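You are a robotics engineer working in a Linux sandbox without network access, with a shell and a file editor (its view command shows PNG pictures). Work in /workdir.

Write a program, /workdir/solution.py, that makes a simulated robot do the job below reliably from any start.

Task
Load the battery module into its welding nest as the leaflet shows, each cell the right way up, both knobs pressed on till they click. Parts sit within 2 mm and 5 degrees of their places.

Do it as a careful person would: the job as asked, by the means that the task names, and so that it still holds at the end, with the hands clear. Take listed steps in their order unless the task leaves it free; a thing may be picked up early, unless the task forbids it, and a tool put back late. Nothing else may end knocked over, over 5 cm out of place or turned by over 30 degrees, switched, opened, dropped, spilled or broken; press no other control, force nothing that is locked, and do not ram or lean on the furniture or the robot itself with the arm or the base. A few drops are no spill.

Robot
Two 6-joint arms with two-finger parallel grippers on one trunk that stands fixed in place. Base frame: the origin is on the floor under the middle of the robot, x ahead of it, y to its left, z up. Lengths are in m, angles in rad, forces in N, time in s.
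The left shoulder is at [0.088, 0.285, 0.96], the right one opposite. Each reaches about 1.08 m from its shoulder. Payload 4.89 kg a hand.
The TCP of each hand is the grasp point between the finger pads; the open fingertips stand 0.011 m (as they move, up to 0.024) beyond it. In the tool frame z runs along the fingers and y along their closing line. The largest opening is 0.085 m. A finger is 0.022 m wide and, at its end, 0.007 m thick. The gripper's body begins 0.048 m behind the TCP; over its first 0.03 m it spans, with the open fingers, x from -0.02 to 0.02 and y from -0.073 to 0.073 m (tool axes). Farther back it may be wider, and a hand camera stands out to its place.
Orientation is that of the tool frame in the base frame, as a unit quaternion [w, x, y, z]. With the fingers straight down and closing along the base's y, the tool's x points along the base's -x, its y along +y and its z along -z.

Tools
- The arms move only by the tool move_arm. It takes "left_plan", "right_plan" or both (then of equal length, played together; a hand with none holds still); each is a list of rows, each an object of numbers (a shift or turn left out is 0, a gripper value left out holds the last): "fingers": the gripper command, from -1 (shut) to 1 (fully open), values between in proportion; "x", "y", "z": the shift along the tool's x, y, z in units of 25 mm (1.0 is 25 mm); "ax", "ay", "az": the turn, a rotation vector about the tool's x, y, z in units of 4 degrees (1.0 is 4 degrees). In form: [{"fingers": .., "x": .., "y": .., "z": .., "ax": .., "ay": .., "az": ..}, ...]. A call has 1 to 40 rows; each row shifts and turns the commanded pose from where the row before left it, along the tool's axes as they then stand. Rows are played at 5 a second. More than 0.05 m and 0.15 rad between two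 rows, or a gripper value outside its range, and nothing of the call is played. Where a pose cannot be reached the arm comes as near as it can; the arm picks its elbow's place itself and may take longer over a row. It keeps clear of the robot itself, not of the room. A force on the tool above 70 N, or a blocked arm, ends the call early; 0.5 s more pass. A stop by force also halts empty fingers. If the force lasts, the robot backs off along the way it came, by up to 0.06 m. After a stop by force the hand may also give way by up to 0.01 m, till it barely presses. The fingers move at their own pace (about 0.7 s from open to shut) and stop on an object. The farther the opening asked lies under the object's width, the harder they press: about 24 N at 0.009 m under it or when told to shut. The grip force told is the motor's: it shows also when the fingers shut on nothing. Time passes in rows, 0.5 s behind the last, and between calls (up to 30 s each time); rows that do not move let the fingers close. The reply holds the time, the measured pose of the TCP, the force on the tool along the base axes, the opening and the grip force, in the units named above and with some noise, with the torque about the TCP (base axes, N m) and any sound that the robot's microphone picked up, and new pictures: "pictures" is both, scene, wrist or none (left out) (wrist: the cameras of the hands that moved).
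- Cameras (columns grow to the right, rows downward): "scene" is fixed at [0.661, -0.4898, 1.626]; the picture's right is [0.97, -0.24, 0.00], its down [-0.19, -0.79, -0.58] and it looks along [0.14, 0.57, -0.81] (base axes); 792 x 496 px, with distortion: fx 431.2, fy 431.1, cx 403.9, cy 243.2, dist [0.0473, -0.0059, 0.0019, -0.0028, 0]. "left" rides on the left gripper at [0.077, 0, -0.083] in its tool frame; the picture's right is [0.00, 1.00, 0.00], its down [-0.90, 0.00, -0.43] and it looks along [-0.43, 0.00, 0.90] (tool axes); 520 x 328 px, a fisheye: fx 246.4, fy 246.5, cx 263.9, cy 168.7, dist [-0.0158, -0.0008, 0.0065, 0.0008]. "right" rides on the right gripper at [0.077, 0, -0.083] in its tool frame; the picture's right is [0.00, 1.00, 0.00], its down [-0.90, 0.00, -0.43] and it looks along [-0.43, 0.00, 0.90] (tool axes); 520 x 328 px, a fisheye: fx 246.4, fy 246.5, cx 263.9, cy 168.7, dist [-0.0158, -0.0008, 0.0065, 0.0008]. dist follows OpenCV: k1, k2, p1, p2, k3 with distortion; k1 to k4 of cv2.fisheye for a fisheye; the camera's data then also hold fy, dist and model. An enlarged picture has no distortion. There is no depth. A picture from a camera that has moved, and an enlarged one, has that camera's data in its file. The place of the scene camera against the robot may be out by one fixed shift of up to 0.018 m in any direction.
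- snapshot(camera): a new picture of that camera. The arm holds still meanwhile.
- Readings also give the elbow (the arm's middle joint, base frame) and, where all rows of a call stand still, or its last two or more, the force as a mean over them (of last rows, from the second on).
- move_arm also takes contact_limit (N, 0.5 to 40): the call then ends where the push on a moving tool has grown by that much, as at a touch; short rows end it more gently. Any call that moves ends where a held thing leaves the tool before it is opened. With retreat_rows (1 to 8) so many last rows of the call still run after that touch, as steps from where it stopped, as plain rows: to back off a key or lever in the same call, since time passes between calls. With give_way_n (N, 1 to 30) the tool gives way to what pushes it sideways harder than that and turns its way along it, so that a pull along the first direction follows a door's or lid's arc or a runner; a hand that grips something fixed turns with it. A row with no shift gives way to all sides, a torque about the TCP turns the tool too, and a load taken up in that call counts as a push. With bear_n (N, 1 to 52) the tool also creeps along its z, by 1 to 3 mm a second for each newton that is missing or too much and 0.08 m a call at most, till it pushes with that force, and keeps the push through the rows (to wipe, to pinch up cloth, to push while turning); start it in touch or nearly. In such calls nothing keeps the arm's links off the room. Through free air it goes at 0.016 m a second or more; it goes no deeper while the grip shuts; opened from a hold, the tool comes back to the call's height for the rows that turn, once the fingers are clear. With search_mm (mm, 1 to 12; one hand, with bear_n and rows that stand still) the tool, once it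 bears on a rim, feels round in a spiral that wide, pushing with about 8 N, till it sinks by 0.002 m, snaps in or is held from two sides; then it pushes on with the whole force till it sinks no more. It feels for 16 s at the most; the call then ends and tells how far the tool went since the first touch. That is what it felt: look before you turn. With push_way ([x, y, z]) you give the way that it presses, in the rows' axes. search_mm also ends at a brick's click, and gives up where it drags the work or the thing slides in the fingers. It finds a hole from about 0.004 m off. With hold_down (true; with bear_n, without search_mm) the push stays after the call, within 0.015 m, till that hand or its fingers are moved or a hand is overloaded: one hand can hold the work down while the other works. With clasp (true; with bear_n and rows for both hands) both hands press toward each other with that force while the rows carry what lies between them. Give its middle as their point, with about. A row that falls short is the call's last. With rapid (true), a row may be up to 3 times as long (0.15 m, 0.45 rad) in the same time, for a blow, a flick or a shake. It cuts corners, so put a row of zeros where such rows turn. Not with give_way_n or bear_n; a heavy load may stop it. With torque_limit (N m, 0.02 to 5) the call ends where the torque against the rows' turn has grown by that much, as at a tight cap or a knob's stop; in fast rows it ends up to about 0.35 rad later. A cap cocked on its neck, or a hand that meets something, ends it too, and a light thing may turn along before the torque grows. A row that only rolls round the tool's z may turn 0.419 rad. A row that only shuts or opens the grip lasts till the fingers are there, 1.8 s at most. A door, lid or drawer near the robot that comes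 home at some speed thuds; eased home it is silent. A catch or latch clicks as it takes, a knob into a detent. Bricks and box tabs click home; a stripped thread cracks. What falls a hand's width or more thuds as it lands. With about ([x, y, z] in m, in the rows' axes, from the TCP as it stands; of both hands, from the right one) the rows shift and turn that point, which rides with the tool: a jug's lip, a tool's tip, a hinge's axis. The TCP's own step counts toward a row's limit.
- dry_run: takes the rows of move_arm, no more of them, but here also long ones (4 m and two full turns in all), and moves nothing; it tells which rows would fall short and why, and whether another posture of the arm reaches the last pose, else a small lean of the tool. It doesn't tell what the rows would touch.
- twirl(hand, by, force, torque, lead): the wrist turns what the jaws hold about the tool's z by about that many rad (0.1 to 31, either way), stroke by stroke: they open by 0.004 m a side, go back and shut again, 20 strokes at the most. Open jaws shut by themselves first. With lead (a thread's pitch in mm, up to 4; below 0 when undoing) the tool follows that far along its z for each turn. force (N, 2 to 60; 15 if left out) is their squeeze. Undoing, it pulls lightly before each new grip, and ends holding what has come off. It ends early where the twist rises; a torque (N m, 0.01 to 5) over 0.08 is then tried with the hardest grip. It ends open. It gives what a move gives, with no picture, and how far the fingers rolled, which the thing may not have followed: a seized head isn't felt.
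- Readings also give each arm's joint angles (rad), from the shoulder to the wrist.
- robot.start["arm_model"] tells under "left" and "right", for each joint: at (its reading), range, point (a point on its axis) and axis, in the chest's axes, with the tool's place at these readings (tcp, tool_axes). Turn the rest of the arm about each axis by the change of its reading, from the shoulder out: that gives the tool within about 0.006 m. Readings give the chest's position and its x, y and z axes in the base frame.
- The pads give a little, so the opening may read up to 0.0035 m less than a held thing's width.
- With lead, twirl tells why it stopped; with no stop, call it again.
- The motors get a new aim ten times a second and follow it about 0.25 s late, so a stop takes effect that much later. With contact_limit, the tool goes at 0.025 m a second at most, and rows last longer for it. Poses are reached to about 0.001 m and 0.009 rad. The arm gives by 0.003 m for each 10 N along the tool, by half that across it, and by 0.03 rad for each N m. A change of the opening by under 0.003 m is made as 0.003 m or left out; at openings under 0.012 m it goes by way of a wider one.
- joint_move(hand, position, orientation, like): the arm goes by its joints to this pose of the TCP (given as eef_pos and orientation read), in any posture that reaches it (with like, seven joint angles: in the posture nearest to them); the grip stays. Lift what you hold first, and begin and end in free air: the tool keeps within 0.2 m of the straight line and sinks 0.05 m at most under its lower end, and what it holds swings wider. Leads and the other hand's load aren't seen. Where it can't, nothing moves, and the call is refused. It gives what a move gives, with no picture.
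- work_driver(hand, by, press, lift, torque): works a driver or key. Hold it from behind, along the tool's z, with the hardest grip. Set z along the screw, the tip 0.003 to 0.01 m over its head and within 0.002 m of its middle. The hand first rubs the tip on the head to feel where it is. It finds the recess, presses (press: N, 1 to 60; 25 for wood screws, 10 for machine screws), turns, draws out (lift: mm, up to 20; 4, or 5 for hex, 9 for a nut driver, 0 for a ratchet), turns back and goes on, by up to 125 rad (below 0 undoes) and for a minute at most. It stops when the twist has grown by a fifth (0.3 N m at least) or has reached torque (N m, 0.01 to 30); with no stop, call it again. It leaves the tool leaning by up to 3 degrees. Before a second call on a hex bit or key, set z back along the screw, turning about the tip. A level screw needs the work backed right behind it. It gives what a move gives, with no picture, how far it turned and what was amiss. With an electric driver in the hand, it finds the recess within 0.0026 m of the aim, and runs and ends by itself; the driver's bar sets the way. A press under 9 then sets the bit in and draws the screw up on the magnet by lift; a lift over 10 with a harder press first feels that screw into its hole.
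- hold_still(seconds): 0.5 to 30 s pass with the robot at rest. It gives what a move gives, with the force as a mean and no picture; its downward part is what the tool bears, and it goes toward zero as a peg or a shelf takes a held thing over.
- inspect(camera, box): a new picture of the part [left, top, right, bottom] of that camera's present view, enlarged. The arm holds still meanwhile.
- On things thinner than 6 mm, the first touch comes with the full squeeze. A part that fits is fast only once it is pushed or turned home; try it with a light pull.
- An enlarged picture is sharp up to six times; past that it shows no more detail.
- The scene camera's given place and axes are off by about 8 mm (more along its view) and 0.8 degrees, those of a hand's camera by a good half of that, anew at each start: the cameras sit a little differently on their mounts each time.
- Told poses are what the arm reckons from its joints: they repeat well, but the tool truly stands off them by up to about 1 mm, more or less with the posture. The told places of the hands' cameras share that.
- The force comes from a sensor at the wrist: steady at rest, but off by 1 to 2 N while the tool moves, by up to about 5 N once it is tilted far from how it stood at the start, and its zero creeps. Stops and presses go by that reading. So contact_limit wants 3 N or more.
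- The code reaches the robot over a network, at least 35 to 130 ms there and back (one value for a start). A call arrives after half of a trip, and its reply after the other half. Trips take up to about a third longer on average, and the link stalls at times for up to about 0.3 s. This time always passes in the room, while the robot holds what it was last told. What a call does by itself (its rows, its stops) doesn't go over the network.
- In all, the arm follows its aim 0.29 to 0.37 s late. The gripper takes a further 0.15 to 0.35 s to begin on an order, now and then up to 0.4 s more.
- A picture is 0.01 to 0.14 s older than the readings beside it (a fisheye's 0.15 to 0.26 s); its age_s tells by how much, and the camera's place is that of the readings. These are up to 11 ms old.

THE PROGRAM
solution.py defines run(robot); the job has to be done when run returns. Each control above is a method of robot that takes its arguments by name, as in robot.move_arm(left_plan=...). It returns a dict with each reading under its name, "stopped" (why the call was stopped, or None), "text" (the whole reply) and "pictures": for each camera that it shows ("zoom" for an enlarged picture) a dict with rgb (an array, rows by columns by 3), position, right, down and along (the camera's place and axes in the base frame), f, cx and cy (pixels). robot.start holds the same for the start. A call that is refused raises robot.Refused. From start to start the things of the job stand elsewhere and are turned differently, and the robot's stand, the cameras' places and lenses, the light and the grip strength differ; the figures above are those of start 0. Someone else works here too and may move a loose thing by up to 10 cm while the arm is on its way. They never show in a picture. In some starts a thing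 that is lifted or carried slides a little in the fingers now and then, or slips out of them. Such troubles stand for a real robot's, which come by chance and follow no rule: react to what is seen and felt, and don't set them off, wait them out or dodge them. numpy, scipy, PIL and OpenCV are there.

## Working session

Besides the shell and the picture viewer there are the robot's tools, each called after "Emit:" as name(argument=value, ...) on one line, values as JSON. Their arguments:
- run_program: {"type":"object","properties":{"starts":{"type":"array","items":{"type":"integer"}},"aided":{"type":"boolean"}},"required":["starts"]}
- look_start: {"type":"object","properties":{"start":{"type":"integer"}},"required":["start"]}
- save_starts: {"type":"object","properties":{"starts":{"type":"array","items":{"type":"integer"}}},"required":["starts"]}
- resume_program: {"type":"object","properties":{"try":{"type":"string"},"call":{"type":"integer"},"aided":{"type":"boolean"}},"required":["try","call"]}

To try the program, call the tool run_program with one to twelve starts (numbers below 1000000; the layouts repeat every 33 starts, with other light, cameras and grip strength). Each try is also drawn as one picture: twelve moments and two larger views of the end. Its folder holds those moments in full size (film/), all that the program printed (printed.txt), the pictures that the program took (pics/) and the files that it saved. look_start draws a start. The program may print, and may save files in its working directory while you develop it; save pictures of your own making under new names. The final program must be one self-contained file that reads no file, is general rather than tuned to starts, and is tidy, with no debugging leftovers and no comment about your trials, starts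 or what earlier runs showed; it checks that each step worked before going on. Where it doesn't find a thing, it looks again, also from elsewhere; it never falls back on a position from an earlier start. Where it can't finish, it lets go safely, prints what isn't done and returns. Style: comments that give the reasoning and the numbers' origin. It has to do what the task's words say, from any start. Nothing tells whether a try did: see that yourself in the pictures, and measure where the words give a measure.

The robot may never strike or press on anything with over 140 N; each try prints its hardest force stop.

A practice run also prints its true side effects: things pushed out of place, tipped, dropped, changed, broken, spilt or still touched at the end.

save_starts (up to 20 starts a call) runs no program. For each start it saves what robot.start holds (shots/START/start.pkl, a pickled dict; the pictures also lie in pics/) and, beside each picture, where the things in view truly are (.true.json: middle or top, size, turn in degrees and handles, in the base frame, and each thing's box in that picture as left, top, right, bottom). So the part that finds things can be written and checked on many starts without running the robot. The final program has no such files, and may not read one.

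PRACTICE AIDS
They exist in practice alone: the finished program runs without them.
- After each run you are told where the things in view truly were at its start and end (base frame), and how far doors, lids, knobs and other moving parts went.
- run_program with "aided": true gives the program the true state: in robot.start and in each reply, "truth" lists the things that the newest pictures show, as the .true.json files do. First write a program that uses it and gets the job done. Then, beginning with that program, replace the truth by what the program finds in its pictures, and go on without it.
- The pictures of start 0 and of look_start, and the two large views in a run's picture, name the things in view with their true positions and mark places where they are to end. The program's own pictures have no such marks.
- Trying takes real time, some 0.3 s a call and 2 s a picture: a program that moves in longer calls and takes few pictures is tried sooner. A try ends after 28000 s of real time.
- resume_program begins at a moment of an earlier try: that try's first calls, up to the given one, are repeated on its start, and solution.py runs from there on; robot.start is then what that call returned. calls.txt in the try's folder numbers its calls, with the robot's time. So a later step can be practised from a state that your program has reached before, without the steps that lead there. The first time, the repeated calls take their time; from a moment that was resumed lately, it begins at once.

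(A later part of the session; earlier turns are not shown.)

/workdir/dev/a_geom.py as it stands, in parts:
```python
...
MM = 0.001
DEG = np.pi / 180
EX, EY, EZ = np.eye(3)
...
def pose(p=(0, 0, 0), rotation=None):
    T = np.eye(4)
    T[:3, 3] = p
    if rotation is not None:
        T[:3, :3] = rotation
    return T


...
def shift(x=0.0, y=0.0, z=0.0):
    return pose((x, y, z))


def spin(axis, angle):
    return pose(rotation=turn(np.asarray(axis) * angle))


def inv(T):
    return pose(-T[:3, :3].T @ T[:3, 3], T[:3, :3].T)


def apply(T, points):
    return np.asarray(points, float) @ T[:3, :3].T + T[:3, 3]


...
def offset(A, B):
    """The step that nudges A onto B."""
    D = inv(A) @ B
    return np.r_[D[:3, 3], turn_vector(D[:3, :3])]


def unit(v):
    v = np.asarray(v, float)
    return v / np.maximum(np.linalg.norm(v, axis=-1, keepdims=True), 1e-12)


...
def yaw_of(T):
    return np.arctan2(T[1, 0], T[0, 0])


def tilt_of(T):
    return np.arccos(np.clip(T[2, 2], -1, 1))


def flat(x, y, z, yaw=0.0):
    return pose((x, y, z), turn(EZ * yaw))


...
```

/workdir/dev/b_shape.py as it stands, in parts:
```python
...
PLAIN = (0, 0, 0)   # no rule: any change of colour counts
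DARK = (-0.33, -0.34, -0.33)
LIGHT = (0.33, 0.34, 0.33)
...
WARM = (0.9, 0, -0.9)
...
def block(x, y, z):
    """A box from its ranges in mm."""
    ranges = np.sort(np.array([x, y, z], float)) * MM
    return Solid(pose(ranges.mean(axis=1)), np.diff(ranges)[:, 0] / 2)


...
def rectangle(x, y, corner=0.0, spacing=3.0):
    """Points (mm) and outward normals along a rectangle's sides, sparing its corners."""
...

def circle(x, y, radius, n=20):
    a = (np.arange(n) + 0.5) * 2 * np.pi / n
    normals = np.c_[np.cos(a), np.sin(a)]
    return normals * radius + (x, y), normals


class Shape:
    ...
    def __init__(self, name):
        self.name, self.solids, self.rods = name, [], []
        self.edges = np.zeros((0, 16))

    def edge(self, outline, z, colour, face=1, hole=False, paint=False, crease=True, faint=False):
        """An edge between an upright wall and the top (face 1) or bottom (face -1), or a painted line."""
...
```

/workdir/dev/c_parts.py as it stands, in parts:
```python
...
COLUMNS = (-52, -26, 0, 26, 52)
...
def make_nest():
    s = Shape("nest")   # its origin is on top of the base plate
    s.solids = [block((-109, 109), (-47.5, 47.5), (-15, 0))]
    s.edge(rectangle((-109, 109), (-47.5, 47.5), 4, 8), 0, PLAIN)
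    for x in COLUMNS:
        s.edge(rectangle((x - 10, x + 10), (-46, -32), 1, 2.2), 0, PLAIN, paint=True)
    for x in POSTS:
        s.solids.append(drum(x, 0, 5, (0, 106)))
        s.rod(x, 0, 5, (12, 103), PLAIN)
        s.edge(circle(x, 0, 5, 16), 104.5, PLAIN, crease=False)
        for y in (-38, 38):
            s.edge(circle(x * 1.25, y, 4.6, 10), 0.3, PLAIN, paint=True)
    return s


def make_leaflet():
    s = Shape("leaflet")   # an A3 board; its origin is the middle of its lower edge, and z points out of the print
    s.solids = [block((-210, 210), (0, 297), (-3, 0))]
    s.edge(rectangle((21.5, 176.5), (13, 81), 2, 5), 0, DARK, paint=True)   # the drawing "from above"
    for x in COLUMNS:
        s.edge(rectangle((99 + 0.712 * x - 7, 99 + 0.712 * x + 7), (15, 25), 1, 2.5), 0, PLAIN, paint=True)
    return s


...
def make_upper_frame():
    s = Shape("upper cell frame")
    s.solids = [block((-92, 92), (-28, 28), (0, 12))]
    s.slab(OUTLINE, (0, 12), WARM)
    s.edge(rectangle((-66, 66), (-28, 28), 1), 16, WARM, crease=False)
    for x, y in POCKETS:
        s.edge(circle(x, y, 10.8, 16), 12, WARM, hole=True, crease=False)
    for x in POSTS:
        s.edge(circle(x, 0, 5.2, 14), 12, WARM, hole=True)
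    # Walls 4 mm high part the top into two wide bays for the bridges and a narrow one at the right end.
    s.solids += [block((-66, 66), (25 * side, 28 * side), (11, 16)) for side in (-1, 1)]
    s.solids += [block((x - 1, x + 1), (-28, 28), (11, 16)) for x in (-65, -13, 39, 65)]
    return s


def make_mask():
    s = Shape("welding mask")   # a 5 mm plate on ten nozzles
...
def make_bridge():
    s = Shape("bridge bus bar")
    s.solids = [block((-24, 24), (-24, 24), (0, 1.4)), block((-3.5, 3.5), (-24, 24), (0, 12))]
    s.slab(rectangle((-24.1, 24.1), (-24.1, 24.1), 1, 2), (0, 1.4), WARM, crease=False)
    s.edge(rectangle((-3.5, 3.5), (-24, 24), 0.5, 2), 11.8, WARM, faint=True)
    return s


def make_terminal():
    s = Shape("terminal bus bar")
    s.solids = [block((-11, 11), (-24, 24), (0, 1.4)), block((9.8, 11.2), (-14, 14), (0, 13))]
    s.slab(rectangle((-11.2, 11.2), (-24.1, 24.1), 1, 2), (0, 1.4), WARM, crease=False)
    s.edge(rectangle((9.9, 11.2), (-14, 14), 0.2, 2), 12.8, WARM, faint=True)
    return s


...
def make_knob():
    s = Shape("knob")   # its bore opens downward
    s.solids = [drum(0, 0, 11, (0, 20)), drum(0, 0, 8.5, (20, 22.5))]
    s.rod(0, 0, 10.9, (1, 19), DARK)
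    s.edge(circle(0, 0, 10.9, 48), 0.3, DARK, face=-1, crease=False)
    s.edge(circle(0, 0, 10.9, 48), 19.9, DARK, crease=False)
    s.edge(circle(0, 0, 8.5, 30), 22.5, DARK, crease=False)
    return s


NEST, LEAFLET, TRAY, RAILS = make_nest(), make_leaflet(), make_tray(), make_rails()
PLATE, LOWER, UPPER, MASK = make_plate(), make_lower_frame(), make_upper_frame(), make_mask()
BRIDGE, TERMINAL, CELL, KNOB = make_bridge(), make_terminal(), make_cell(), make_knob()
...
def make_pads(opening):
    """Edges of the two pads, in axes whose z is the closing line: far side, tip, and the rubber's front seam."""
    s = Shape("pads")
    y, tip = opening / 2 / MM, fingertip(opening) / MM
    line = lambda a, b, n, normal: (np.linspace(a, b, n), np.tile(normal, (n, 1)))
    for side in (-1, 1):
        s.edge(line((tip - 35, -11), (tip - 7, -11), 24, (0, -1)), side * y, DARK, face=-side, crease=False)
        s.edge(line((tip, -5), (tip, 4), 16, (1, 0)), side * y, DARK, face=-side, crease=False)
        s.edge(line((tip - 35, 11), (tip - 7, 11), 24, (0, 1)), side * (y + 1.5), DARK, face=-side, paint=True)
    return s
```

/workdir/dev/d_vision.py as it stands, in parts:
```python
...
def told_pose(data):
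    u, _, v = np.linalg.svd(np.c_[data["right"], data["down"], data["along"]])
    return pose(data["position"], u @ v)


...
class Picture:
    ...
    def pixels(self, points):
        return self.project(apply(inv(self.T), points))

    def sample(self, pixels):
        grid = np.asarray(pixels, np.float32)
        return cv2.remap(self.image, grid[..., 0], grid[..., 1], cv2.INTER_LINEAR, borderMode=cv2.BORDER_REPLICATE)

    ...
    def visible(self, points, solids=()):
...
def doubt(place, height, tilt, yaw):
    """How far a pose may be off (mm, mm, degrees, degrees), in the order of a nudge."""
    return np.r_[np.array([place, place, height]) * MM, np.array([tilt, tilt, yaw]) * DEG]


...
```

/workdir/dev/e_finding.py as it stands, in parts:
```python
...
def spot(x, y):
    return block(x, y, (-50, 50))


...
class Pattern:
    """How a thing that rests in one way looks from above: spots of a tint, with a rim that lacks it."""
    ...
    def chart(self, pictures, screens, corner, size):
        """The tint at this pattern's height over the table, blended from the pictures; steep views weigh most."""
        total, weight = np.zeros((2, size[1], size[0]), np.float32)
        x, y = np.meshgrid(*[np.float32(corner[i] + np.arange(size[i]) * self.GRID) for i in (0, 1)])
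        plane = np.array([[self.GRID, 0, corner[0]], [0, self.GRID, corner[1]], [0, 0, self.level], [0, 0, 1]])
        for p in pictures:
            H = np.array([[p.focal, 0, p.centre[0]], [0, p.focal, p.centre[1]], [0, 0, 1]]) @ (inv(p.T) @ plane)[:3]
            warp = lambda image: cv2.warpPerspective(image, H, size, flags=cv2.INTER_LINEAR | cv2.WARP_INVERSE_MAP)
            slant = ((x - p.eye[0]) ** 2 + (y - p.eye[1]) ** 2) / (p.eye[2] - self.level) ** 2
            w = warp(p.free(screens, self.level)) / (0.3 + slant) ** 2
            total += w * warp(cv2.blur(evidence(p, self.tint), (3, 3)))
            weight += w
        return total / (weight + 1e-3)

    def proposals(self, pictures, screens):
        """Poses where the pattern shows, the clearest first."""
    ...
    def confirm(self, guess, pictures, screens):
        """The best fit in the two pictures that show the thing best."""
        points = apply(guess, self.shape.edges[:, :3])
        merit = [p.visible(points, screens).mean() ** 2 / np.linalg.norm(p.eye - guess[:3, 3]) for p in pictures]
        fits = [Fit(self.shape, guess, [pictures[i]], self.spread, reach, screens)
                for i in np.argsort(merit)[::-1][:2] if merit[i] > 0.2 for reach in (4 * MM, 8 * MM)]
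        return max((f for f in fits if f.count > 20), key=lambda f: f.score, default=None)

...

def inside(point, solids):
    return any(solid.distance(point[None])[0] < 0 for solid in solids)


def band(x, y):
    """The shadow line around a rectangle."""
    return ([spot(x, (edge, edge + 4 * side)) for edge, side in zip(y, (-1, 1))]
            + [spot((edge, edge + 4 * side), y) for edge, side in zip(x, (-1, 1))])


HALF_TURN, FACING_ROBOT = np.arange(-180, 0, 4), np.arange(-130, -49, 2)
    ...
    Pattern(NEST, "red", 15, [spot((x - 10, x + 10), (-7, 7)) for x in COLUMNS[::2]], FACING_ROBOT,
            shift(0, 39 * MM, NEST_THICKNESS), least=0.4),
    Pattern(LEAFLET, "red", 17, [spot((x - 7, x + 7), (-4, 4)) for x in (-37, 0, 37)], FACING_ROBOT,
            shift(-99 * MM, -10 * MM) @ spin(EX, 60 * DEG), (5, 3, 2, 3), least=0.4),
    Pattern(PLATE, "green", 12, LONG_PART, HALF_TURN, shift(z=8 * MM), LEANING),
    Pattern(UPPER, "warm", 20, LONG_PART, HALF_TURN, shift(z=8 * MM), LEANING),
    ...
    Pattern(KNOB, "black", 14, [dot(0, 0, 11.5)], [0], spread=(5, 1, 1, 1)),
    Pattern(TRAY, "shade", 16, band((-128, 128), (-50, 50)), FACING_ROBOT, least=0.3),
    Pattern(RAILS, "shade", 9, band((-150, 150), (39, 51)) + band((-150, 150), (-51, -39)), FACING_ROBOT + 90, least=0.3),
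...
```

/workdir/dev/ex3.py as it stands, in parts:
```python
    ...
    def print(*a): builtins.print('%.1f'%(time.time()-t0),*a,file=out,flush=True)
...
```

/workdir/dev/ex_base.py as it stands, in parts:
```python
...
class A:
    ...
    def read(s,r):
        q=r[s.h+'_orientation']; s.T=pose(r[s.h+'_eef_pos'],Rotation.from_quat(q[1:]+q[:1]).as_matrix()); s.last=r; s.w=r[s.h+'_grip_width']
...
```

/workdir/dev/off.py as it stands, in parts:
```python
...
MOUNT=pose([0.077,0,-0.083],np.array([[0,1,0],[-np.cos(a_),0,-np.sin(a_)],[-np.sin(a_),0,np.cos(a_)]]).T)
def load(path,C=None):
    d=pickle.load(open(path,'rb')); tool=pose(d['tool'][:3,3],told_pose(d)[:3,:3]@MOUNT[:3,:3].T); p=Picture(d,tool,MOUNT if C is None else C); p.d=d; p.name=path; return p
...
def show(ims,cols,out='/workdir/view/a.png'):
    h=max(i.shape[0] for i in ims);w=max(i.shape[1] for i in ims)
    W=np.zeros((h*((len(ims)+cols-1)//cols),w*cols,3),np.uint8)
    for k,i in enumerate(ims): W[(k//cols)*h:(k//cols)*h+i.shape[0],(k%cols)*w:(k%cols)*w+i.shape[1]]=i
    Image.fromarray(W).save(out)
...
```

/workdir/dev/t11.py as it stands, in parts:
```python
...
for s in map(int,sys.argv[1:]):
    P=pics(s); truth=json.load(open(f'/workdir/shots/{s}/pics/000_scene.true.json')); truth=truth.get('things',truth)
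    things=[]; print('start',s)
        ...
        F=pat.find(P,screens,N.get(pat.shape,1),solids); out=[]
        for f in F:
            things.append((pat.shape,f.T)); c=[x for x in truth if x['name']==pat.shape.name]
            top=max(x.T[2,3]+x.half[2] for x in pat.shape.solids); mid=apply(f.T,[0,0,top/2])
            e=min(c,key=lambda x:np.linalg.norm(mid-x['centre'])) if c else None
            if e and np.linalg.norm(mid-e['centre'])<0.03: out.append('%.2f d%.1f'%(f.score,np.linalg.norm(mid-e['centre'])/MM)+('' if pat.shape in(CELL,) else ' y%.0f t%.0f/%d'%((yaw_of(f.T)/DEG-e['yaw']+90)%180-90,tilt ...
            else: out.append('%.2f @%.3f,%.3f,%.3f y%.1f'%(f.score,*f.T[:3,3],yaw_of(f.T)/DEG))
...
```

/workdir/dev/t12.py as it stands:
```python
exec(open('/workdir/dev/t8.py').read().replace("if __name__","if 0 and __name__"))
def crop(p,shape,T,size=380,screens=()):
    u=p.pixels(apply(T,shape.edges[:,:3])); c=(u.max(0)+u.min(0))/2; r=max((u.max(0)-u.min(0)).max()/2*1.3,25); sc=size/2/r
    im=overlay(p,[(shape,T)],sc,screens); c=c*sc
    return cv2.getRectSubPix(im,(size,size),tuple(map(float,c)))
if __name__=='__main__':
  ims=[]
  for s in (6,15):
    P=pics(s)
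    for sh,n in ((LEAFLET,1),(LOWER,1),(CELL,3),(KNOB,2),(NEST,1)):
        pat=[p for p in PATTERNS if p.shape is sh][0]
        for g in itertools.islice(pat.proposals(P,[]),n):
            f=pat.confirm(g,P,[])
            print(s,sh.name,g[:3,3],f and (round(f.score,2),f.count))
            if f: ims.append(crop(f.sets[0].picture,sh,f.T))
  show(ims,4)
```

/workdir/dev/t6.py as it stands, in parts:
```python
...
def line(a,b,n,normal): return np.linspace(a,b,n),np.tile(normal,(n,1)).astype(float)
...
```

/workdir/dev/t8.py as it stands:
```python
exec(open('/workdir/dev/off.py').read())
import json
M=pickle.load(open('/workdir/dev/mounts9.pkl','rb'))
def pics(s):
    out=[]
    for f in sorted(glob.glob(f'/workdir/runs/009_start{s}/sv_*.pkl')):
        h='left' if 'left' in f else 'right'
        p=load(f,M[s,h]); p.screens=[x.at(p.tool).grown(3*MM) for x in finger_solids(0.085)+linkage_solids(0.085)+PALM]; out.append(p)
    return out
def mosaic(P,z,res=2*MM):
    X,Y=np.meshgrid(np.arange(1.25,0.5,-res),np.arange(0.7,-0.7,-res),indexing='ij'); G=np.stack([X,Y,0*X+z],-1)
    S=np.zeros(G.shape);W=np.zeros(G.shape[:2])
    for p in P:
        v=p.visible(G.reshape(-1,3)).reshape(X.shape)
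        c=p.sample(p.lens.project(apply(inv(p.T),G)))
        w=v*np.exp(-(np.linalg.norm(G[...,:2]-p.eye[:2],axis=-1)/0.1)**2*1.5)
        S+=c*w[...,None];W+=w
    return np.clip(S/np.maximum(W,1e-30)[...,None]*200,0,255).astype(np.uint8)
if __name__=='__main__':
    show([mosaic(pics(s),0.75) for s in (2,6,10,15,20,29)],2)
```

View /workdir/view/a.png

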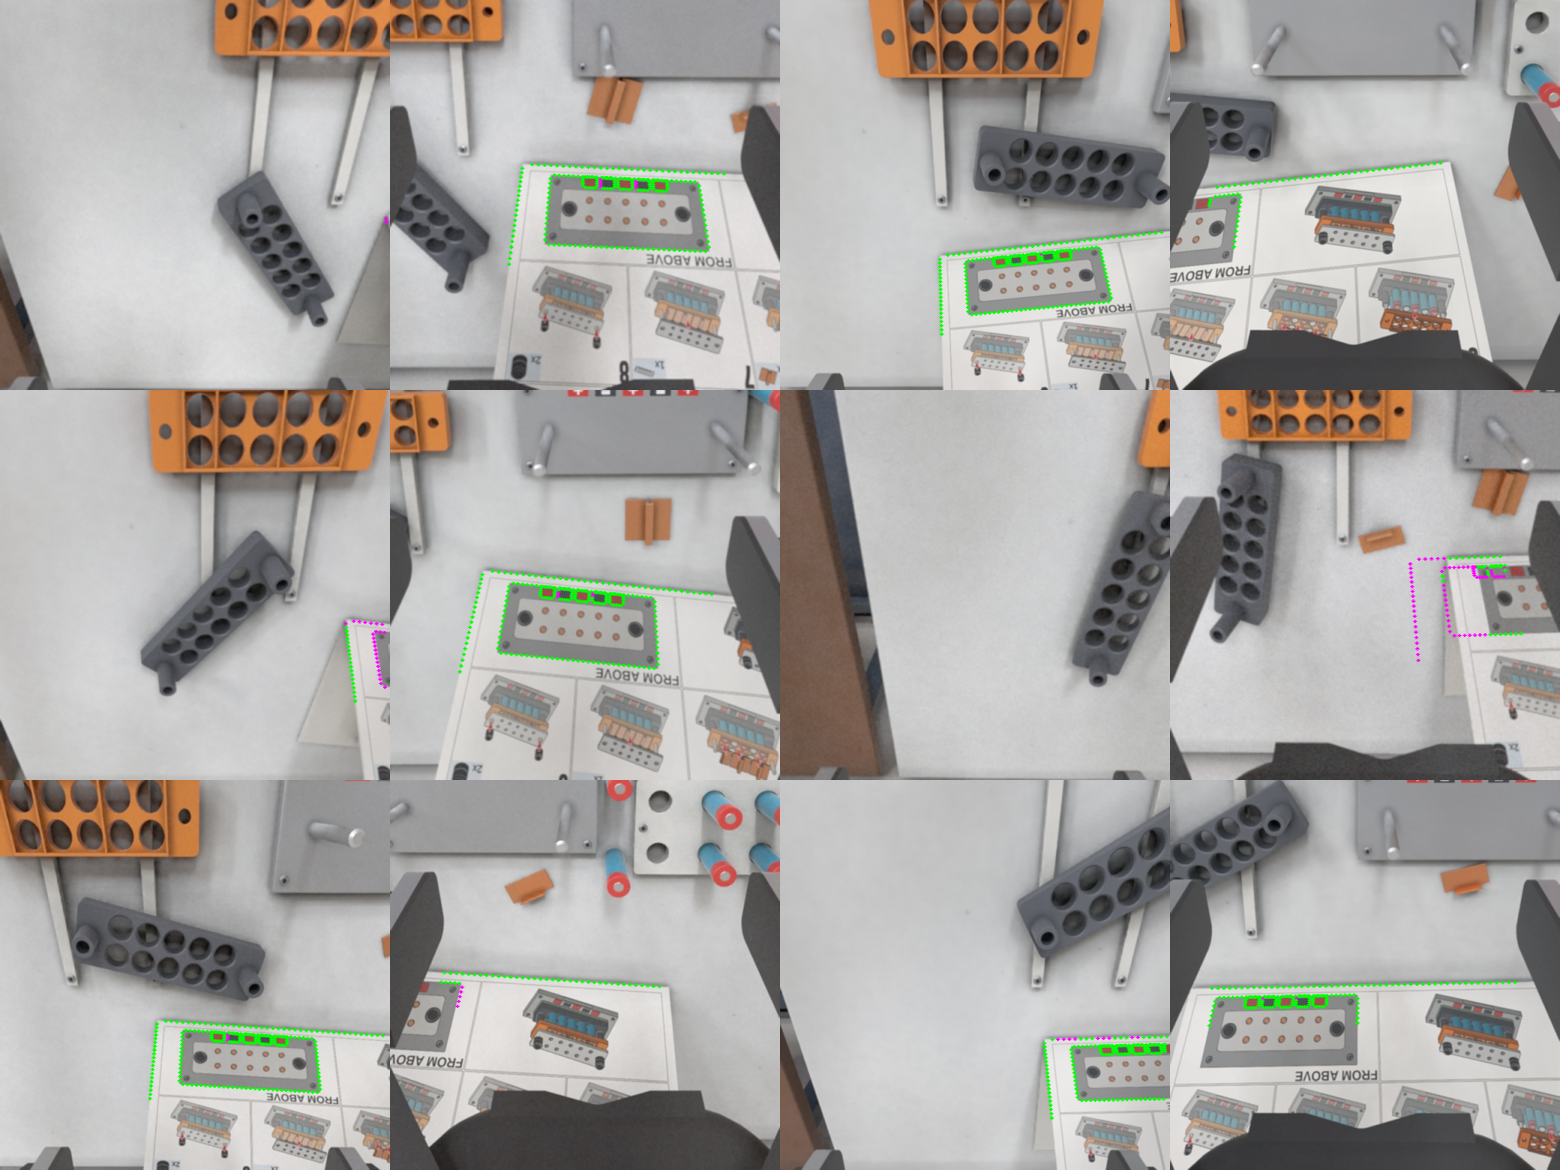

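```bash
cd /workdir; python3 - <<'EOF'
s=open('dev/c_parts.py').read()
a=s.index('    s.edge(rectangle((21.5, 176.5)'); b=s.index('    return s',a)
s=s[:a]+'''    s.edge(rectangle((20.8, 179.2), (10.8, 80.6), 2, 5), 0, DARK, paint=True)   # the drawing "from above"
    for x in 100 + 0.72 * np.array(COLUMNS):
        s.edge(rectangle((x - 7.4, x + 7.4), (11, 22.7), 1, 2.5), 0, PLAIN, paint=True)
    s.edge(line((-200, 0), (200, 0), 50, (0, -1)), 0, LIGHT, paint=True)
'''+s[b:]
s=s.replace("    s.edge(rectangle((-109, 109), (-47.5, 47.5), 4, 8), 0, PLAIN)\n","")
s=s.replace("[block((-109, 109), (-47.5, 47.5), (-15, 0))]","[block((-110, 110), (-48, 48), (-15, 0))]")
s=s.replace("    line = lambda a, b, n, normal: (np.linspace(a, b, n), np.tile(normal, (n, 1)))\n","")
s=s.replace("    s.edge(circle(0, 0, 8.5, 30), 22.5, DARK, crease=False)\n","")
s=s.replace('''(11, 16)) for x in (-65, -13, 39, 65)]
''','''(11, 16)) for x in (-65, -13, 39, 65)]
    for x, side in itertools.product((-13, 39), (-1, 1)):
        s.edge(line((x + 0.9 * side, -24), (x + 0.9 * side, 24), 16, (side, 0)), 16, PLAIN, faint=True)
    s.twin = spin(EZ, np.pi)
''')
s=s.replace('''11.8, WARM, faint=True)
''','''11.8, PLAIN, faint=True)
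    s.twin = spin(EZ, np.pi / 2)
''').replace('''12.8, WARM, faint=True)
''','''12.8, PLAIN, faint=True)
    s.twin = spin(EZ, np.pi)
''')
open('dev/c_parts.py','w').write(s)
s=open('dev/b_shape.py').read()
s=s.replace('''def circle(''','''def line(a, b, n, normal):
    return np.linspace(a, b, n), np.tile(np.array(normal, float), (n, 1))


def circle(''')
s=s.replace('''        self.edges = np.zeros((0, 16))
''','''        self.edges = np.zeros((0, 16))
        self.twin = None   # a turn that leaves the outline as it is, though not the faint edges within
''')
open('dev/b_shape.py','w').write(s)
s=open('dev/e_finding.py').read()
s=s.replace('''        return total / (weight + 1e-3)
''','''        chart = total / (weight + 1e-3)
        # What is wider than 80 mm both ways is the floor or other furniture, not a part.
        wide = cv2.morphologyEx(np.maximum(chart, weight < 0.1), cv2.MORPH_OPEN, np.ones((41, 41), np.uint8))
        return np.maximum(chart - wide, 0)
''')
s=s.replace('''    Pattern(LEAFLET, "red", 17, [spot((x - 7, x + 7), (-4, 4)) for x in (-37, 0, 37)], FACING_ROBOT,
            shift(-99 * MM, -10 * MM) @ spin(EX, 60 * DEG), (5, 3, 2, 3), least=0.4),
''','''    Pattern(LEAFLET, "red", 18, [spot((x - 7, x + 7), (-5, 5)) for x in (-37.4, 0, 37.4)], FACING_ROBOT,
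            shift(-100 * MM, -8 * MM, 3 * MM) @ spin(EX, 60.5 * DEG), (5, 3, 2, 3)),
    Pattern(TRAY, "shade", 16, band((-128, 128), (-50, 50)), FACING_ROBOT, least=0.5),
    Pattern(RAILS, "shade", 9, band((-150, 150), (39, 51)) + band((-150, 150), (-51, -39)), FACING_ROBOT + 90, least=0.5),
''')
a=s.rindex('    Pattern(TRAY'); s=s[:a]+']\n'
s=s.replace('NEST_THICKNESS), least=0.4)','NEST_THICKNESS))')
s=s.replace('''def inside(point''','''def clarity(shape, T, pictures, screens):
    """How clearly the pictures show the shape's faint edges where this pose puts them."""
    edges = shape.edges[shape.edges[:, 15] == 3]
    points, across = apply(T, edges[:, :3]), edges[:, 6:9] @ T[:3, :3].T
    total = count = 0
    for picture in pictures:
        seen = picture.visible(points, screens)
        if seen.mean() > 0.5:
            u = picture.pixels(points[seen])
            normal = unit(picture.pixels(points[seen] + 1e-4 * across[seen]) - u)
            profile = picture.sample(u[:, None] + np.linspace(-2, 2, 5)[None, :, None] * normal[:, None])
            contrast = np.linalg.norm(profile.max(axis=1) - profile.min(axis=1), axis=1) / profile.sum(axis=2).mean(axis=1)
            total, count = total + np.median(contrast), count + 1
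    return total / max(count, 1)


def inside(point''')
open('dev/e_finding.py','w').write(s)
s=open('dev/t11.py').read()
s=s.replace("        for f in F:\n","""        for f in F:
            if pat.shape.twin is not None:
                G=[f.T,Fit(pat.shape,f.T@pat.shape.twin,[f.sets[0].picture],pat.spread,2*MM,screens).T]; cl=[clarity(pat.shape,T,P,screens) for T in G]; f.T=G[np.argmax(cl)]; out.append('clar %.3f/%.3f'%(max(cl),min(cl)))
""").replace("+90)%180-90","+(90 if pat.shape not in (UPPER,TERMINAL) else 180))%(180 if pat.shape not in (UPPER,TERMINAL) else 360)-(90 if pat.shape not in (UPPER,TERMINAL) else 180)")
open('dev/t11.py','w').write(s)
EOF
export OPENBLAS_NUM_THREADS=1; python3 dev/t11.py 2 6 10 15 20 29
```

```text
start 2
   nest 1.2s 0.77 @0.837,-0.042,0.755 y-89.8
   leaflet 0.9s 0.97 @1.003,0.004,0.742 y-93.5
   cell tray 1.1s 0.82 @0.937,-0.003,0.740 y-93.1
   rails 1.9s 0.63 @0.830,-0.311,0.740 y-0.2
   insulating plate 0.9s 0.99 d2.1 y-0 t1/0
   upper cell frame 0.9s clar 0.239/0.060 | 0.89 d2.8 y-0 t1/0
   lower cell frame 0.9s 0.78 d3.7 y0 t4/4
   battery cell 1.4s 0.77 d2.3 | 0.79 d1.4 | 0.80 d8.9 | 0.66 d1.6 | 0.63 d2.1
   welding mask 1.1s 0.98 d2.7 y0 t0/0
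   bridge bus bar 0.6s clar 0.210/0.012 | 0.94 d2.9 y-0 t0/0
   terminal bus bar 0.6s 
   knob 0.4s 0.76 @0.744,-0.118,0.740 y0.0 | 0.74 @0.669,-0.300,0.740 y-0.0
start 6
   nest 1.1s 0.83 @0.836,-0.141,0.755 y-90.0
   leaflet 0.9s 1.00 @1.016,-0.255,0.743 y-83.4
   cell tray 1.1s 0.61 @0.855,0.135,0.740 y-90.0
   rails 1.8s 0.79 @0.826,-0.411,0.740 y0.0
   insulating plate 0.8s 1.00 d1.1 y0 t0/0
   upper cell frame 0.9s clar 0.360/0.020 | 0.96 d1.1 y-0 t1/0
   lower cell frame 1.6s 
   battery cell 1.1s 0.80 d1.5 | 0.80 d1.1 | 0.78 d1.0 | 0.78 d1.1 | 0.78 d1.0 | 0.77 d1.1 | 0.80 d1.1 | 0.85 d1.1 | 0.86 d1.1 | 0.75 d1.3
   welding mask 1.0s 0.91 @0.730,0.189,0.740 y-100.8
   bridge bus bar 0.6s clar 0.204/0.008 | 0.94 d0.1 y-0 t0/0 | clar 0.255/0.005 | 0.99 d0.7 y0 t0/0
   terminal bus bar 0.7s clar 0.221/0.199 | 1.00 d2.2 y180 t0/0
   knob 0.4s 0.85 @0.704,-0.292,0.740 y-0.0 | 0.85 @0.722,-0.241,0.740 y-0.0
start 10
   nest 1.2s 0.77 @0.836,-0.089,0.755 y-89.9
   leaflet 0.9s 0.98 @1.029,-0.039,0.743 y-97.5
   cell tray 1.1s 0.59 @0.853,0.186,0.740 y-89.9
   rails 1.8s 0.68 @0.844,-0.360,0.740 y0.1
   insulating plate 0.9s 1.00 d2.1 y0 t0/0
   upper cell frame 0.9s clar 0.214/0.024 | 0.98 d1.1 y0 t2/0
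   lower cell frame 1.5s 
   battery cell 1.1s 0.83 d0.8 | 0.78 d0.8 | 0.91 d0.7 | 0.88 d1.2 | 0.81 d1.2 | 0.80 d1.0 | 0.89 d1.2 | 0.83 d1.0 | 0.79 d1.3 | 0.85 d1.1
   welding mask 1.1s 0.97 @0.643,0.175,0.740 y-69.2
   bridge bus bar 0.6s clar 0.177/0.008 | 0.92 d1.1 y-0 t0/0 | clar 0.219/0.008 | 0.97 d2.4 y0 t0/0
   terminal bus bar 0.7s clar 0.328/0.129 | 0.79 d1.1 y0 t0/0
   knob 0.4s 0.74 @0.702,-0.102,0.740 y-0.0 | 0.87 @0.749,-0.236,0.740 y-0.0
start 15
   nest 1.2s 0.80 @0.835,0.059,0.755 y-90.1
   leaflet 0.9s 1.00 @0.984,0.156,0.742 y-87.3
   cell tray 1.1s 0.65 @0.853,0.334,0.740 y-90.1
   rails 1.8s 0.60 @0.829,-0.211,0.740 y-0.3
   insulating plate 0.9s 1.00 d0.4 y-0 t5/5
   upper cell frame 0.9s clar 0.282/0.039 | 0.89 d1.8 y-1 t2/0
   lower cell frame 1.4s 
   battery cell 1.0s 0.77 d0.9 | 0.78 d0.8 | 0.79 d0.8 | 0.87 d0.5 | 0.81 d1.0 | 0.88 d0.9 | 0.88 d0.7 | 0.71 d1.1 | 0.88 d1.1 | 0.81 d0.8
   welding mask 1.0s 0.88 @0.702,0.391,0.741 y-160.1
   bridge bus bar 0.6s clar 0.234/0.014 | 0.99 d1.6 y-0 t0/0 | clar 0.228/0.015 | 0.97 d1.2 y0 t0/0
   terminal bus bar 0.7s clar 0.131/0.020 | 1.00 d2.2 y-1 t0/0
   knob 0.5s 0.79 @0.776,-0.007,0.740 y-0.0 | 0.89 @0.645,-0.032,0.740 y-0.0
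start 20
   nest 1.2s 0.84 @0.836,-0.240,0.755 y-90.1
   leaflet 0.9s 1.00 @1.036,-0.257,0.744 y-94.1
   cell tray 1.1s 0.89 @0.853,0.035,0.740 y-90.1
   rails 1.9s 0.70 @0.830,-0.510,0.740 y-0.1
   insulating plate 0.8s 1.00 d0.4 y-0 t3/4
   upper cell frame 0.9s clar 0.395/0.032 | 0.95 d0.6 y-0 t1/0
   lower cell frame 1.5s 
   battery cell 1.1s 0.86 d0.6 | 0.87 d0.4 | 0.81 d0.7 | 0.72 d0.9 | 0.88 d0.9 | 0.88 d0.9 | 0.66 d0.6 | 0.85 d0.8 | 0.67 d0.9 | 0.77 d0.9
   welding mask 1.1s 0.80 @0.710,0.126,0.741 y-83.8
   bridge bus bar 0.6s clar 0.205/0.012 | 0.96 d1.1 y-0 t0/0 | clar 0.165/0.010 | 0.94 d1.1 y0 t0/0
   terminal bus bar 0.8s clar 0.256/0.011 | 1.00 d1.5 y-0 t0/0
   knob 0.4s 0.68 @0.632,-0.449,0.740 y-0.0 | 0.89 @0.691,-0.262,0.740 y-0.0
start 29
   nest 1.2s 0.81 @0.837,-0.039,0.755 y-89.9
   leaflet 0.9s 0.99 @1.043,-0.131,0.742 y-89.3
   cell tray 1.1s 0.84 @0.855,0.235,0.740 y-90.0
   rails 1.8s 0.61 @0.828,-0.309,0.740 y-0.1
   insulating plate 0.8s 1.00 d2.1 y0 t1/0
   upper cell frame 0.9s clar 0.238/0.050 | 0.94 d1.1 y0 t1/0
   lower cell frame 1.5s 
   battery cell 1.1s 0.82 d0.6 | 0.81 d0.5 | 0.83 d0.5 | 0.79 d0.7 | 0.79 d0.5 | 0.85 d0.5 | 0.80 d0.6 | 0.79 d0.6 | 0.69 d0.3 | 0.85 d1.2
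   welding mask 1.1s 0.99 @0.695,0.272,0.740 y-90.8
   bridge bus bar 0.6s clar 0.162/0.008 | 0.98 d0.6 y0 t0/0 | clar 0.185/0.007 | 0.92 d1.1 y-0 t0/0
   terminal bus bar 0.8s clar 0.263/0.005 | 0.98 d4.1 y-0 t0/0
   knob 0.4s 0.68 @0.761,-0.096,0.740 y0.0 | 0.69 @0.766,-0.177,0.740 y0.0
```

```bash
cd /workdir; cat > dev/t15.py <<'EOF'
exec(open('/workdir/dev/t13.py').read().split("def leaf")[0])
ims=[]
pat=[p for p in PATTERNS if p.shape is LOWER][0]
for s in (6,10,15,20):
    P=pics(s); ch=pat.chart(P,[],(0.52,-0.7),(350,700))[:350]
    ims.append(np.dstack([(ch*255).astype(np.uint8)]*3))
    for g in itertools.islice(pat.proposals(P,[]),3):
        f=pat.confirm(g,P,[]); print(s,g[:3,3],yaw_of(g)/DEG,f and (round(f.score,2),f.count,f.T[:3,3],tilt_of(f.T)/DEG))
        if f: ims.append(crop(f.sets[0].picture,LOWER,f.T))
show(ims,4)
EOF
export OPENBLAS_NUM_THREADS=1; python3 dev/t15.py
```

```text
6 [ 0.57 -0.42  0.75] -92.0 (np.float64(0.05), 283, array([ 0.57, -0.42,  0.75]), np.float64(1.4723085227356578))
6 [ 0.57 -0.43  0.75] -88.0 (np.float64(0.06), 283, array([ 0.57, -0.43,  0.75]), np.float64(0.9437436472025692))
6 [ 0.57 -0.39  0.75] -92.0 (np.float64(0.03), 283, array([ 0.57, -0.39,  0.74]), np.float64(0.5694087716957947))
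10 [0.56 0.35 0.75] -92.0 (np.float64(0.48), 109, array([0.56, 0.35, 0.75]), np.float64(4.136009243491126))
10 [0.56 0.36 0.75] -92.0 (np.float64(0.1), 255, array([0.56, 0.36, 0.75]), np.float64(3.680908315698723))
10 [0.57 0.37 0.75] -92.0 (np.float64(0.09), 288, array([0.57, 0.37, 0.75]), np.float64(2.2711784364307723))
15 [0.57 0.39 0.75] -88.0 (np.float64(0.08), 283, array([0.57, 0.39, 0.75]), np.float64(1.696318604273959))
15 [0.57 0.41 0.75] -88.0 (np.float64(0.08), 283, array([0.57, 0.41, 0.74]), np.float64(0.17192570844636326))
15 [0.56 0.42 0.75] -88.0 (np.float64(0.09), 283, array([0.56, 0.42, 0.75]), np.float64(2.5033487702736448))
20 [ 0.57 -0.42  0.75] -92.0 (np.float64(0.06), 285, array([ 0.57, -0.42,  0.74]), np.float64(1.6554963099751492))
20 [ 0.57 -0.44  0.75] -92.0 (np.float64(0.09), 281, array([ 0.57, -0.44,  0.75]), np.float64(0.9578085291321278))
20 [ 0.57 -0.41  0.75] -92.0 (np.float64(0.25), 284, array([ 0.56, -0.41,  0.75]), np.float64(1.8113755381981849))
```

View /workdir/view/a.png

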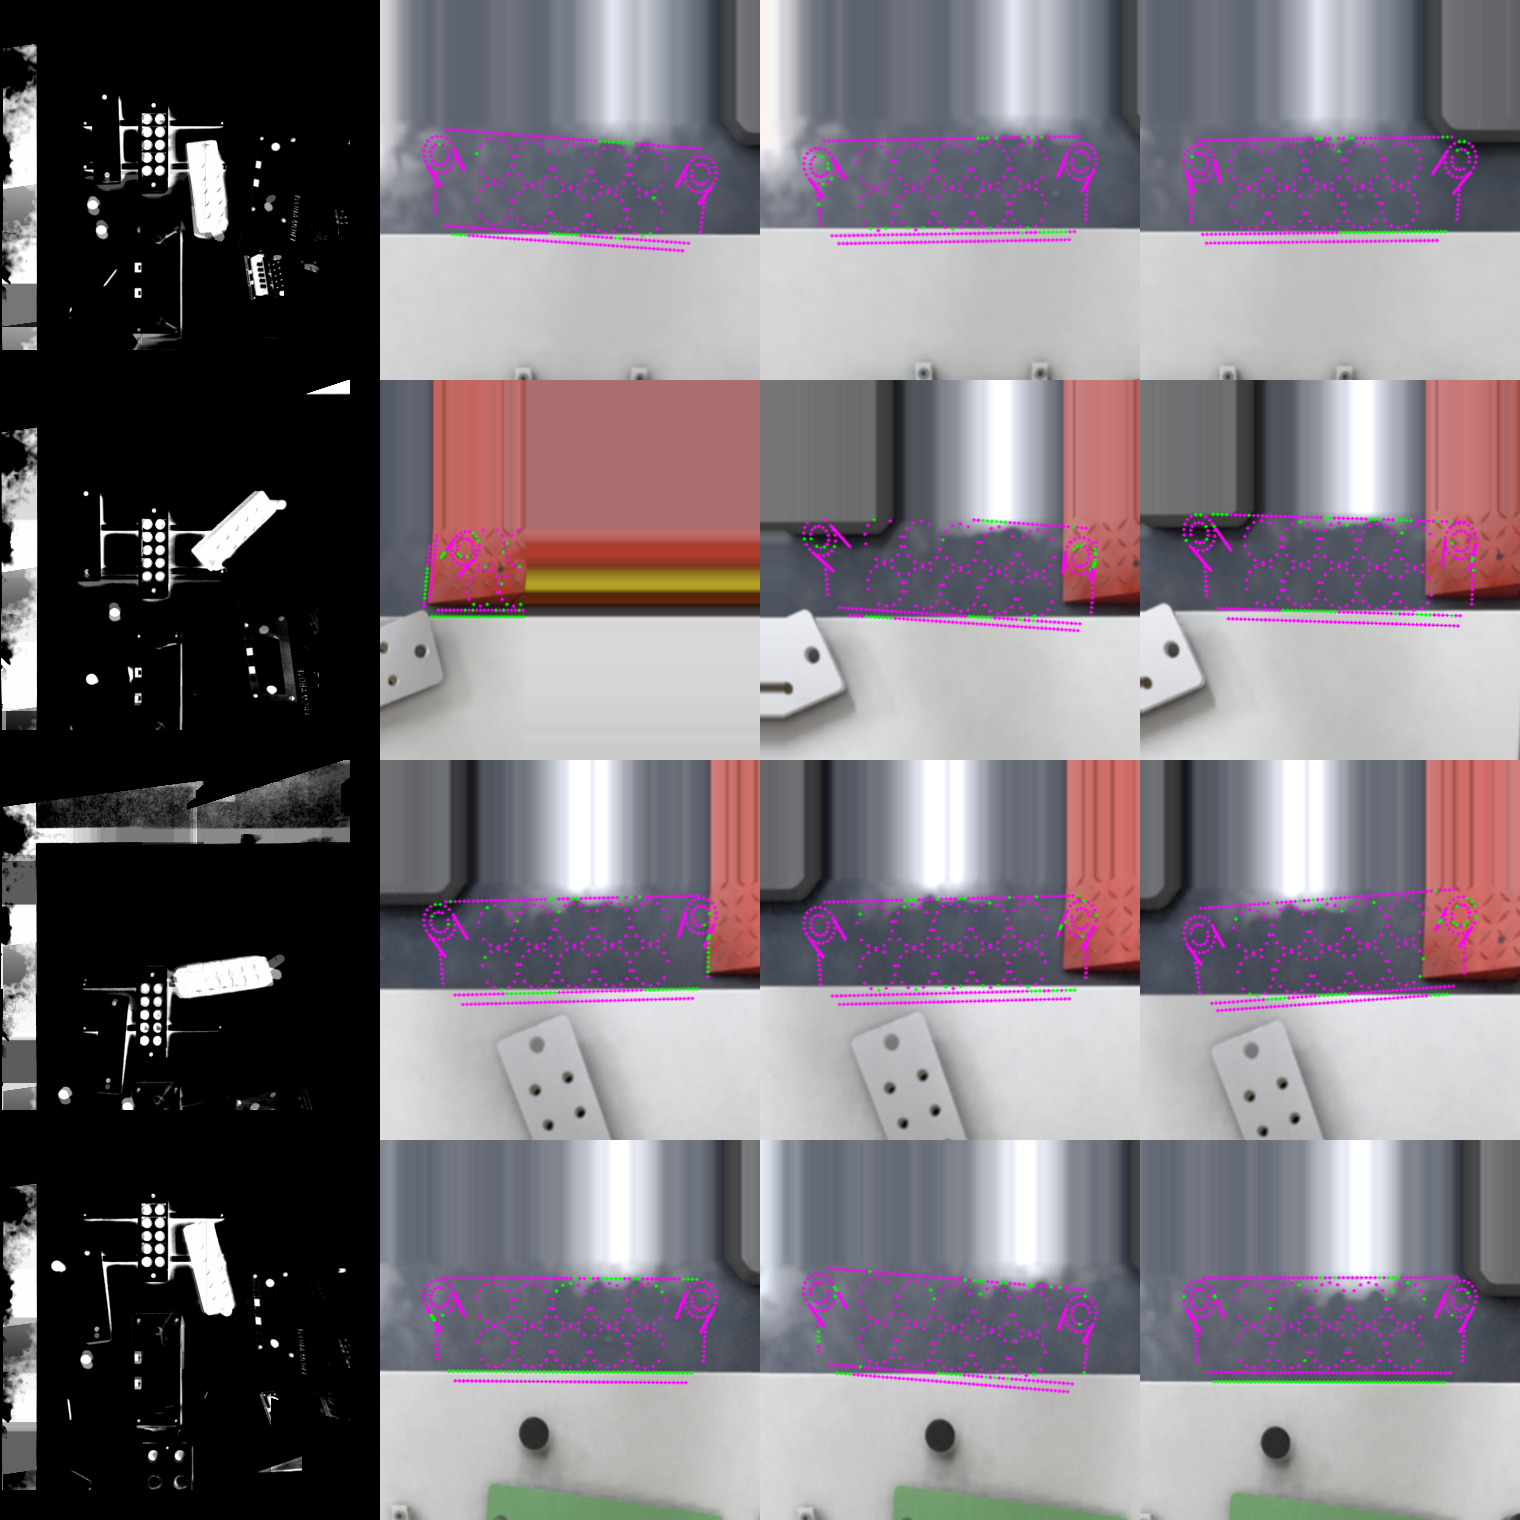

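```bash
cd /workdir; df -h . | tail -1; cat > /tmp/m.py <<'EOF'
exec(open('/workdir/dev/off.py').read())
O=[]
for s in range(33):
    st=pickle.load(open(f'/workdir/shots/{s}/start.pkl','rb'))
    for h in ('left','right'):
        q=list(st[h+'_orientation']); T=pose(st[h+'_eef_pos'],Rotation.from_quat(q[1:]+q[:1]).as_matrix())
        d=st['pictures'][h]
        O.append(np.r_[offset(MOUNT,inv(T)@told_pose(d))/np.r_[[MM]*3,[DEG]*3],d['f'],d['cx'],d['cy'],T[:3,3],yaw_of(T)/DEG%360,st['chest position']])
O=np.array(O); print(O.mean(0)); print(O.std(0)); print(O.min(0)); print(O.max(0)); print(st.keys()); print({k:v for k,v in d.items() if k!='rgb'})
EOF
python3 /tmp/m.py
```

```text
/dev/vda        252G  1.8G   80G   3% /
[  0.01   0.13  -0.13  -0.04  -0.01  -0.01 246.4  263.9  168.7    0.58   0.08   1.09 180.    -0.    -0.     0.96]
[0.55 0.51 0.46 0.06 0.06 0.07 0.   0.   0.   0.05 0.27 0.03 0.06 0.   0.   0.  ]
[ -1.    -0.99  -1.11  -0.16  -0.16  -0.16 246.4  263.9  168.7    0.48  -0.35   1.03 179.89  -0.    -0.     0.96]
[  1.     1.08   2.37   0.1    0.1    0.1  246.4  263.9  168.7    0.68   0.48   1.14 180.23   0.     0.     0.96]
dict_keys(['stopped', 'text', 't', 'left_eef_pos', 'left_orientation', 'left_contact_force', 'left_wrist_torque', 'left_grip_width', 'left_finger_force', 'left_joint angles', 'left_elbow', 'right_eef_pos', 'right_orientation', 'right_contact_force', 'right_wrist_torque', 'right_grip_width', 'right_finger_force', 'right_joint angles', 'right_elbow', 'chest position', 'chest axes', 'pictures', 'arm_model'])
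{'position': array([ 0.48, -0.09,  1.19]), 'right': array([-0.,  1., -0.]), 'down': array([0.9 , 0.  , 0.43]), 'along': array([ 0.43, -0.  , -0.9 ]), 'f': 246.4, 'cx': 263.9, 'cy': 168.7, 'fy': 246.5, 'dist': array([-0.02, -0.  ,  0.01,  0.  ]), 'model': 'fisheye', 'age_s': 0.193}
```

```bash
cd /workdir; cat > /tmp/m.py <<'EOF'
exec(open('/workdir/dev/off.py').read())
for pat in ['009_start2/sv_right*','009_start2/sv_left*','008_start1/nest*']:
    print(pat)
    for f in sorted(glob.glob('/workdir/runs/'+pat+'.pkl')):
        d=pickle.load(open(f,'rb')); T=d['tool']; C=told_pose(d)@inv(MOUNT); o=offset(T,C)
        print('  tool axes',o[:3]/MM,o[3:]/DEG,' base axes',T[:3,:3]@o[:3]/MM,T[:3,:3]@o[3:]/DEG)
print(d['right'].tolist(),d['position'].tolist())
EOF
python3 /tmp/m.py
```

```text
009_start2/sv_right*
  tool axes [ 0.27 -0.15 -0.17] [ 0.06 -0.01  0.06]  base axes [-0.24 -0.15  0.22] [-0.07 -0.01 -0.05]
  tool axes [ 0.17  0.04 -0.4 ] [-0.   -0.07  0.06]  base axes [-0.25  0.04  0.35] [ 0.01 -0.07 -0.06]
  tool axes [ 0.42 -0.21 -0.84] [0.01 0.01 0.16]  base axes [-0.27 -0.21  0.9 ] [-0.04  0.01 -0.15]
  tool axes [ 0.33 -0.31 -0.85] [0.01 0.01 0.16]  base axes [-0.17 -0.32  0.9 ] [-0.04  0.01 -0.15]
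009_start2/sv_left*
  tool axes [ 0.89 -0.93  0.38] [ 0.03 -0.07  0.11]  base axes [-0.95 -0.93 -0.22] [-0.05 -0.07 -0.1 ]
  tool axes [ 1.13 -0.73  0.75] [ 0.09 -0.02  0.11]  base axes [-0.95 -0.74 -0.96] [-0.06 -0.02 -0.13]
  tool axes [ 0.91 -0.9   0.44] [0.05 0.   0.15]  base axes [-0.97 -0.91 -0.27] [-0.07 -0.   -0.14]
  tool axes [ 0.82 -0.81  0.43] [0.05 0.01 0.15]  base axes [-0.88 -0.81 -0.28] [-0.08  0.   -0.13]
008_start1/nest*
  tool axes [-1.12 -0.53 -0.61] [ 0.09 -0.15 -0.02]  base axes [ 1.12 -0.53  0.6 ] [-0.09 -0.15  0.02]
  tool axes [-0.98 -0.52 -0.23] [-0.   -0.03 -0.01]  base axes [ 0.86 -0.52  0.52] [-0.   -0.03  0.01]
  tool axes [-0.93  0.37 -0.6 ] [-0.01 -0.15 -0.07]  base axes [ 0.84 -0.31  0.75] [-0.1  -0.11  0.08]
  tool axes [-0.5   1.08 -0.7 ] [ 0.   -0.06 -0.08]  base axes [ 1.08 -0.66  0.55] [-0.06 -0.02  0.08]
  tool axes [-0.03  0.94 -0.72] [-0.05 -0.06 -0.09]  base axes [ 0.94 -0.44  0.57] [-0.06 -0.09  0.05]
  tool axes [ 0.03  1.   -0.49] [-0.09 -0.07 -0.07]  base axes [ 0.55 -0.87  0.44] [-0.13 -0.03  0.02]
  tool axes [-0.36 -0.61 -0.45] [ 0.08 -0.04  0.05]  base axes [ 0.59 -0.27  0.52] [-0.02 -0.07 -0.07]
  tool axes [ 0.19 -0.6  -0.28] [ 0.06  0.07 -0.02]  base axes [ 0.6  -0.21  0.27] [-0.07 -0.07  0.01]
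  tool axes [-0.11 -0.64 -0.39] [ 0.08  0.06 -0.15]  base axes [ 0.64 -0.03  0.41] [-0.06 -0.13  0.11]
[-1.0, -0.0006, -0.002] [0.8302, -0.1903, 1.0035]
```

```bash
cd /workdir; cat > /tmp/m.py <<'EOF'
exec(open('/workdir/dev/t8.py').read().replace("if __name__","if 0 and __name__"))
for s in (2,6,10,15,20,29):
    P=pics(s); truth=json.load(open(f'/workdir/shots/{s}/pics/000_scene.true.json')); truth=truth.get('things',truth)
    for h in ('right','left'):
      for mode in ('cam','quat'):
        E=[]
        for p in P:
            if h not in p.name: continue
            if mode=='quat': p.tool=p.d['tool']
            for t in truth:
                sh={x.name:x for x in (CELL,PLATE,BRIDGE,MASK)}.get(t['name'])
                if not sh or t['tilt']>0: continue
                T=flat(*t['centre'][:2],t['centre'][2]-t['size'][2]/2,t['yaw']*DEG)
                if p.visible(apply(T,sh.edges[:,:3])).mean()<0.95: continue
                f=Fit(sh,T,[p],doubt(5,.05,.05,2),4*MM)
                if f.score>0.55: E.append((f.T[:2,3]-T[:2,3])/MM)
        E=np.array(E); print(s,h,mode,len(E),E.mean(0),E.std(0),end='   |  ')
      print()
EOF
python3 /tmp/m.py
```

```text
2 right cam 4 [ 1.43 -0.47] [0.15 0.34]   |  2 right quat 4 [ 1.23 -0.21] [0.28 0.24]   |  
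2 left cam 18 [ 0.79 -1.69] [0.4  0.43]   |  2 left quat 18 [ 0.73 -1.25] [0.53 0.47]   |  
6 right cam 4 [ 0.6  -0.42] [0.36 0.42]   |  6 right quat 4 [ 0.17 -0.53] [0.42 0.35]   |  
6 left cam 16 [ 0.92 -0.45] [0.2 0.3]   |  6 left quat 16 [ 0.71 -0.16] [0.23 0.31]   |  
10 right cam 4 [1.32 0.72] [0.78 0.48]   |  10 right quat 4 [0.84 0.68] [0.74 0.51]   |  
10 left cam 20 [-1.02  0.23] [0.21 0.29]   |  10 left quat 20 [-1.41  0.05] [0.17 0.35]   |  
15 right cam 0 nan nan   |  15 right quat 0 nan nan   |  
15 left cam 18 [-0.54 -0.7 ] [0.15 0.24]   |  15 left quat 19 [-0.4  -0.52] [0.39 0.27]   |  
20 right cam 8 [0.48 0.51] [0.23 0.33]   |  20 right quat 7 [-0.1   0.51] [0.25 0.26]   |  
20 left cam 12 [-0.76  0.15] [0.11 0.24]   |  20 left quat 12 [-0.72  0.3 ] [0.12 0.25]   |  
29 right cam 1 [1.97 0.55] [0. 0.]   |  29 right quat 1 [1.69 0.75] [0. 0.]   |  
29 left cam 18 [ 0.31 -0.22] [0.23 0.32]   |  29 left quat 19 [ 0.07 -0.3 ] [0.26 0.23]   |  /tmp/m.py:17: RuntimeWarning: Mean of empty slice.
  E=np.array(E); print(s,h,mode,len(E),E.mean(0),E.std(0),end='   |  ')
numpy/_core/_methods.py:144: RuntimeWarning: invalid value encountered in scalar divide
  ret = ret.dtype.type(ret / rcount)
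numpy/_core/_methods.py:222: RuntimeWarning: Degrees of freedom <= 0 for slice
  ret = _var(a, axis=axis, dtype=dtype, out=out, ddof=ddof,
numpy/_core/_methods.py:180: RuntimeWarning: invalid value encountered in divide
  arrmean = um.true_divide(arrmean, div, out=arrmean,
numpy/_core/_methods.py:214: RuntimeWarning: invalid value encountered in scalar divide
  ret = ret.dtype.type(ret / rcount)
```

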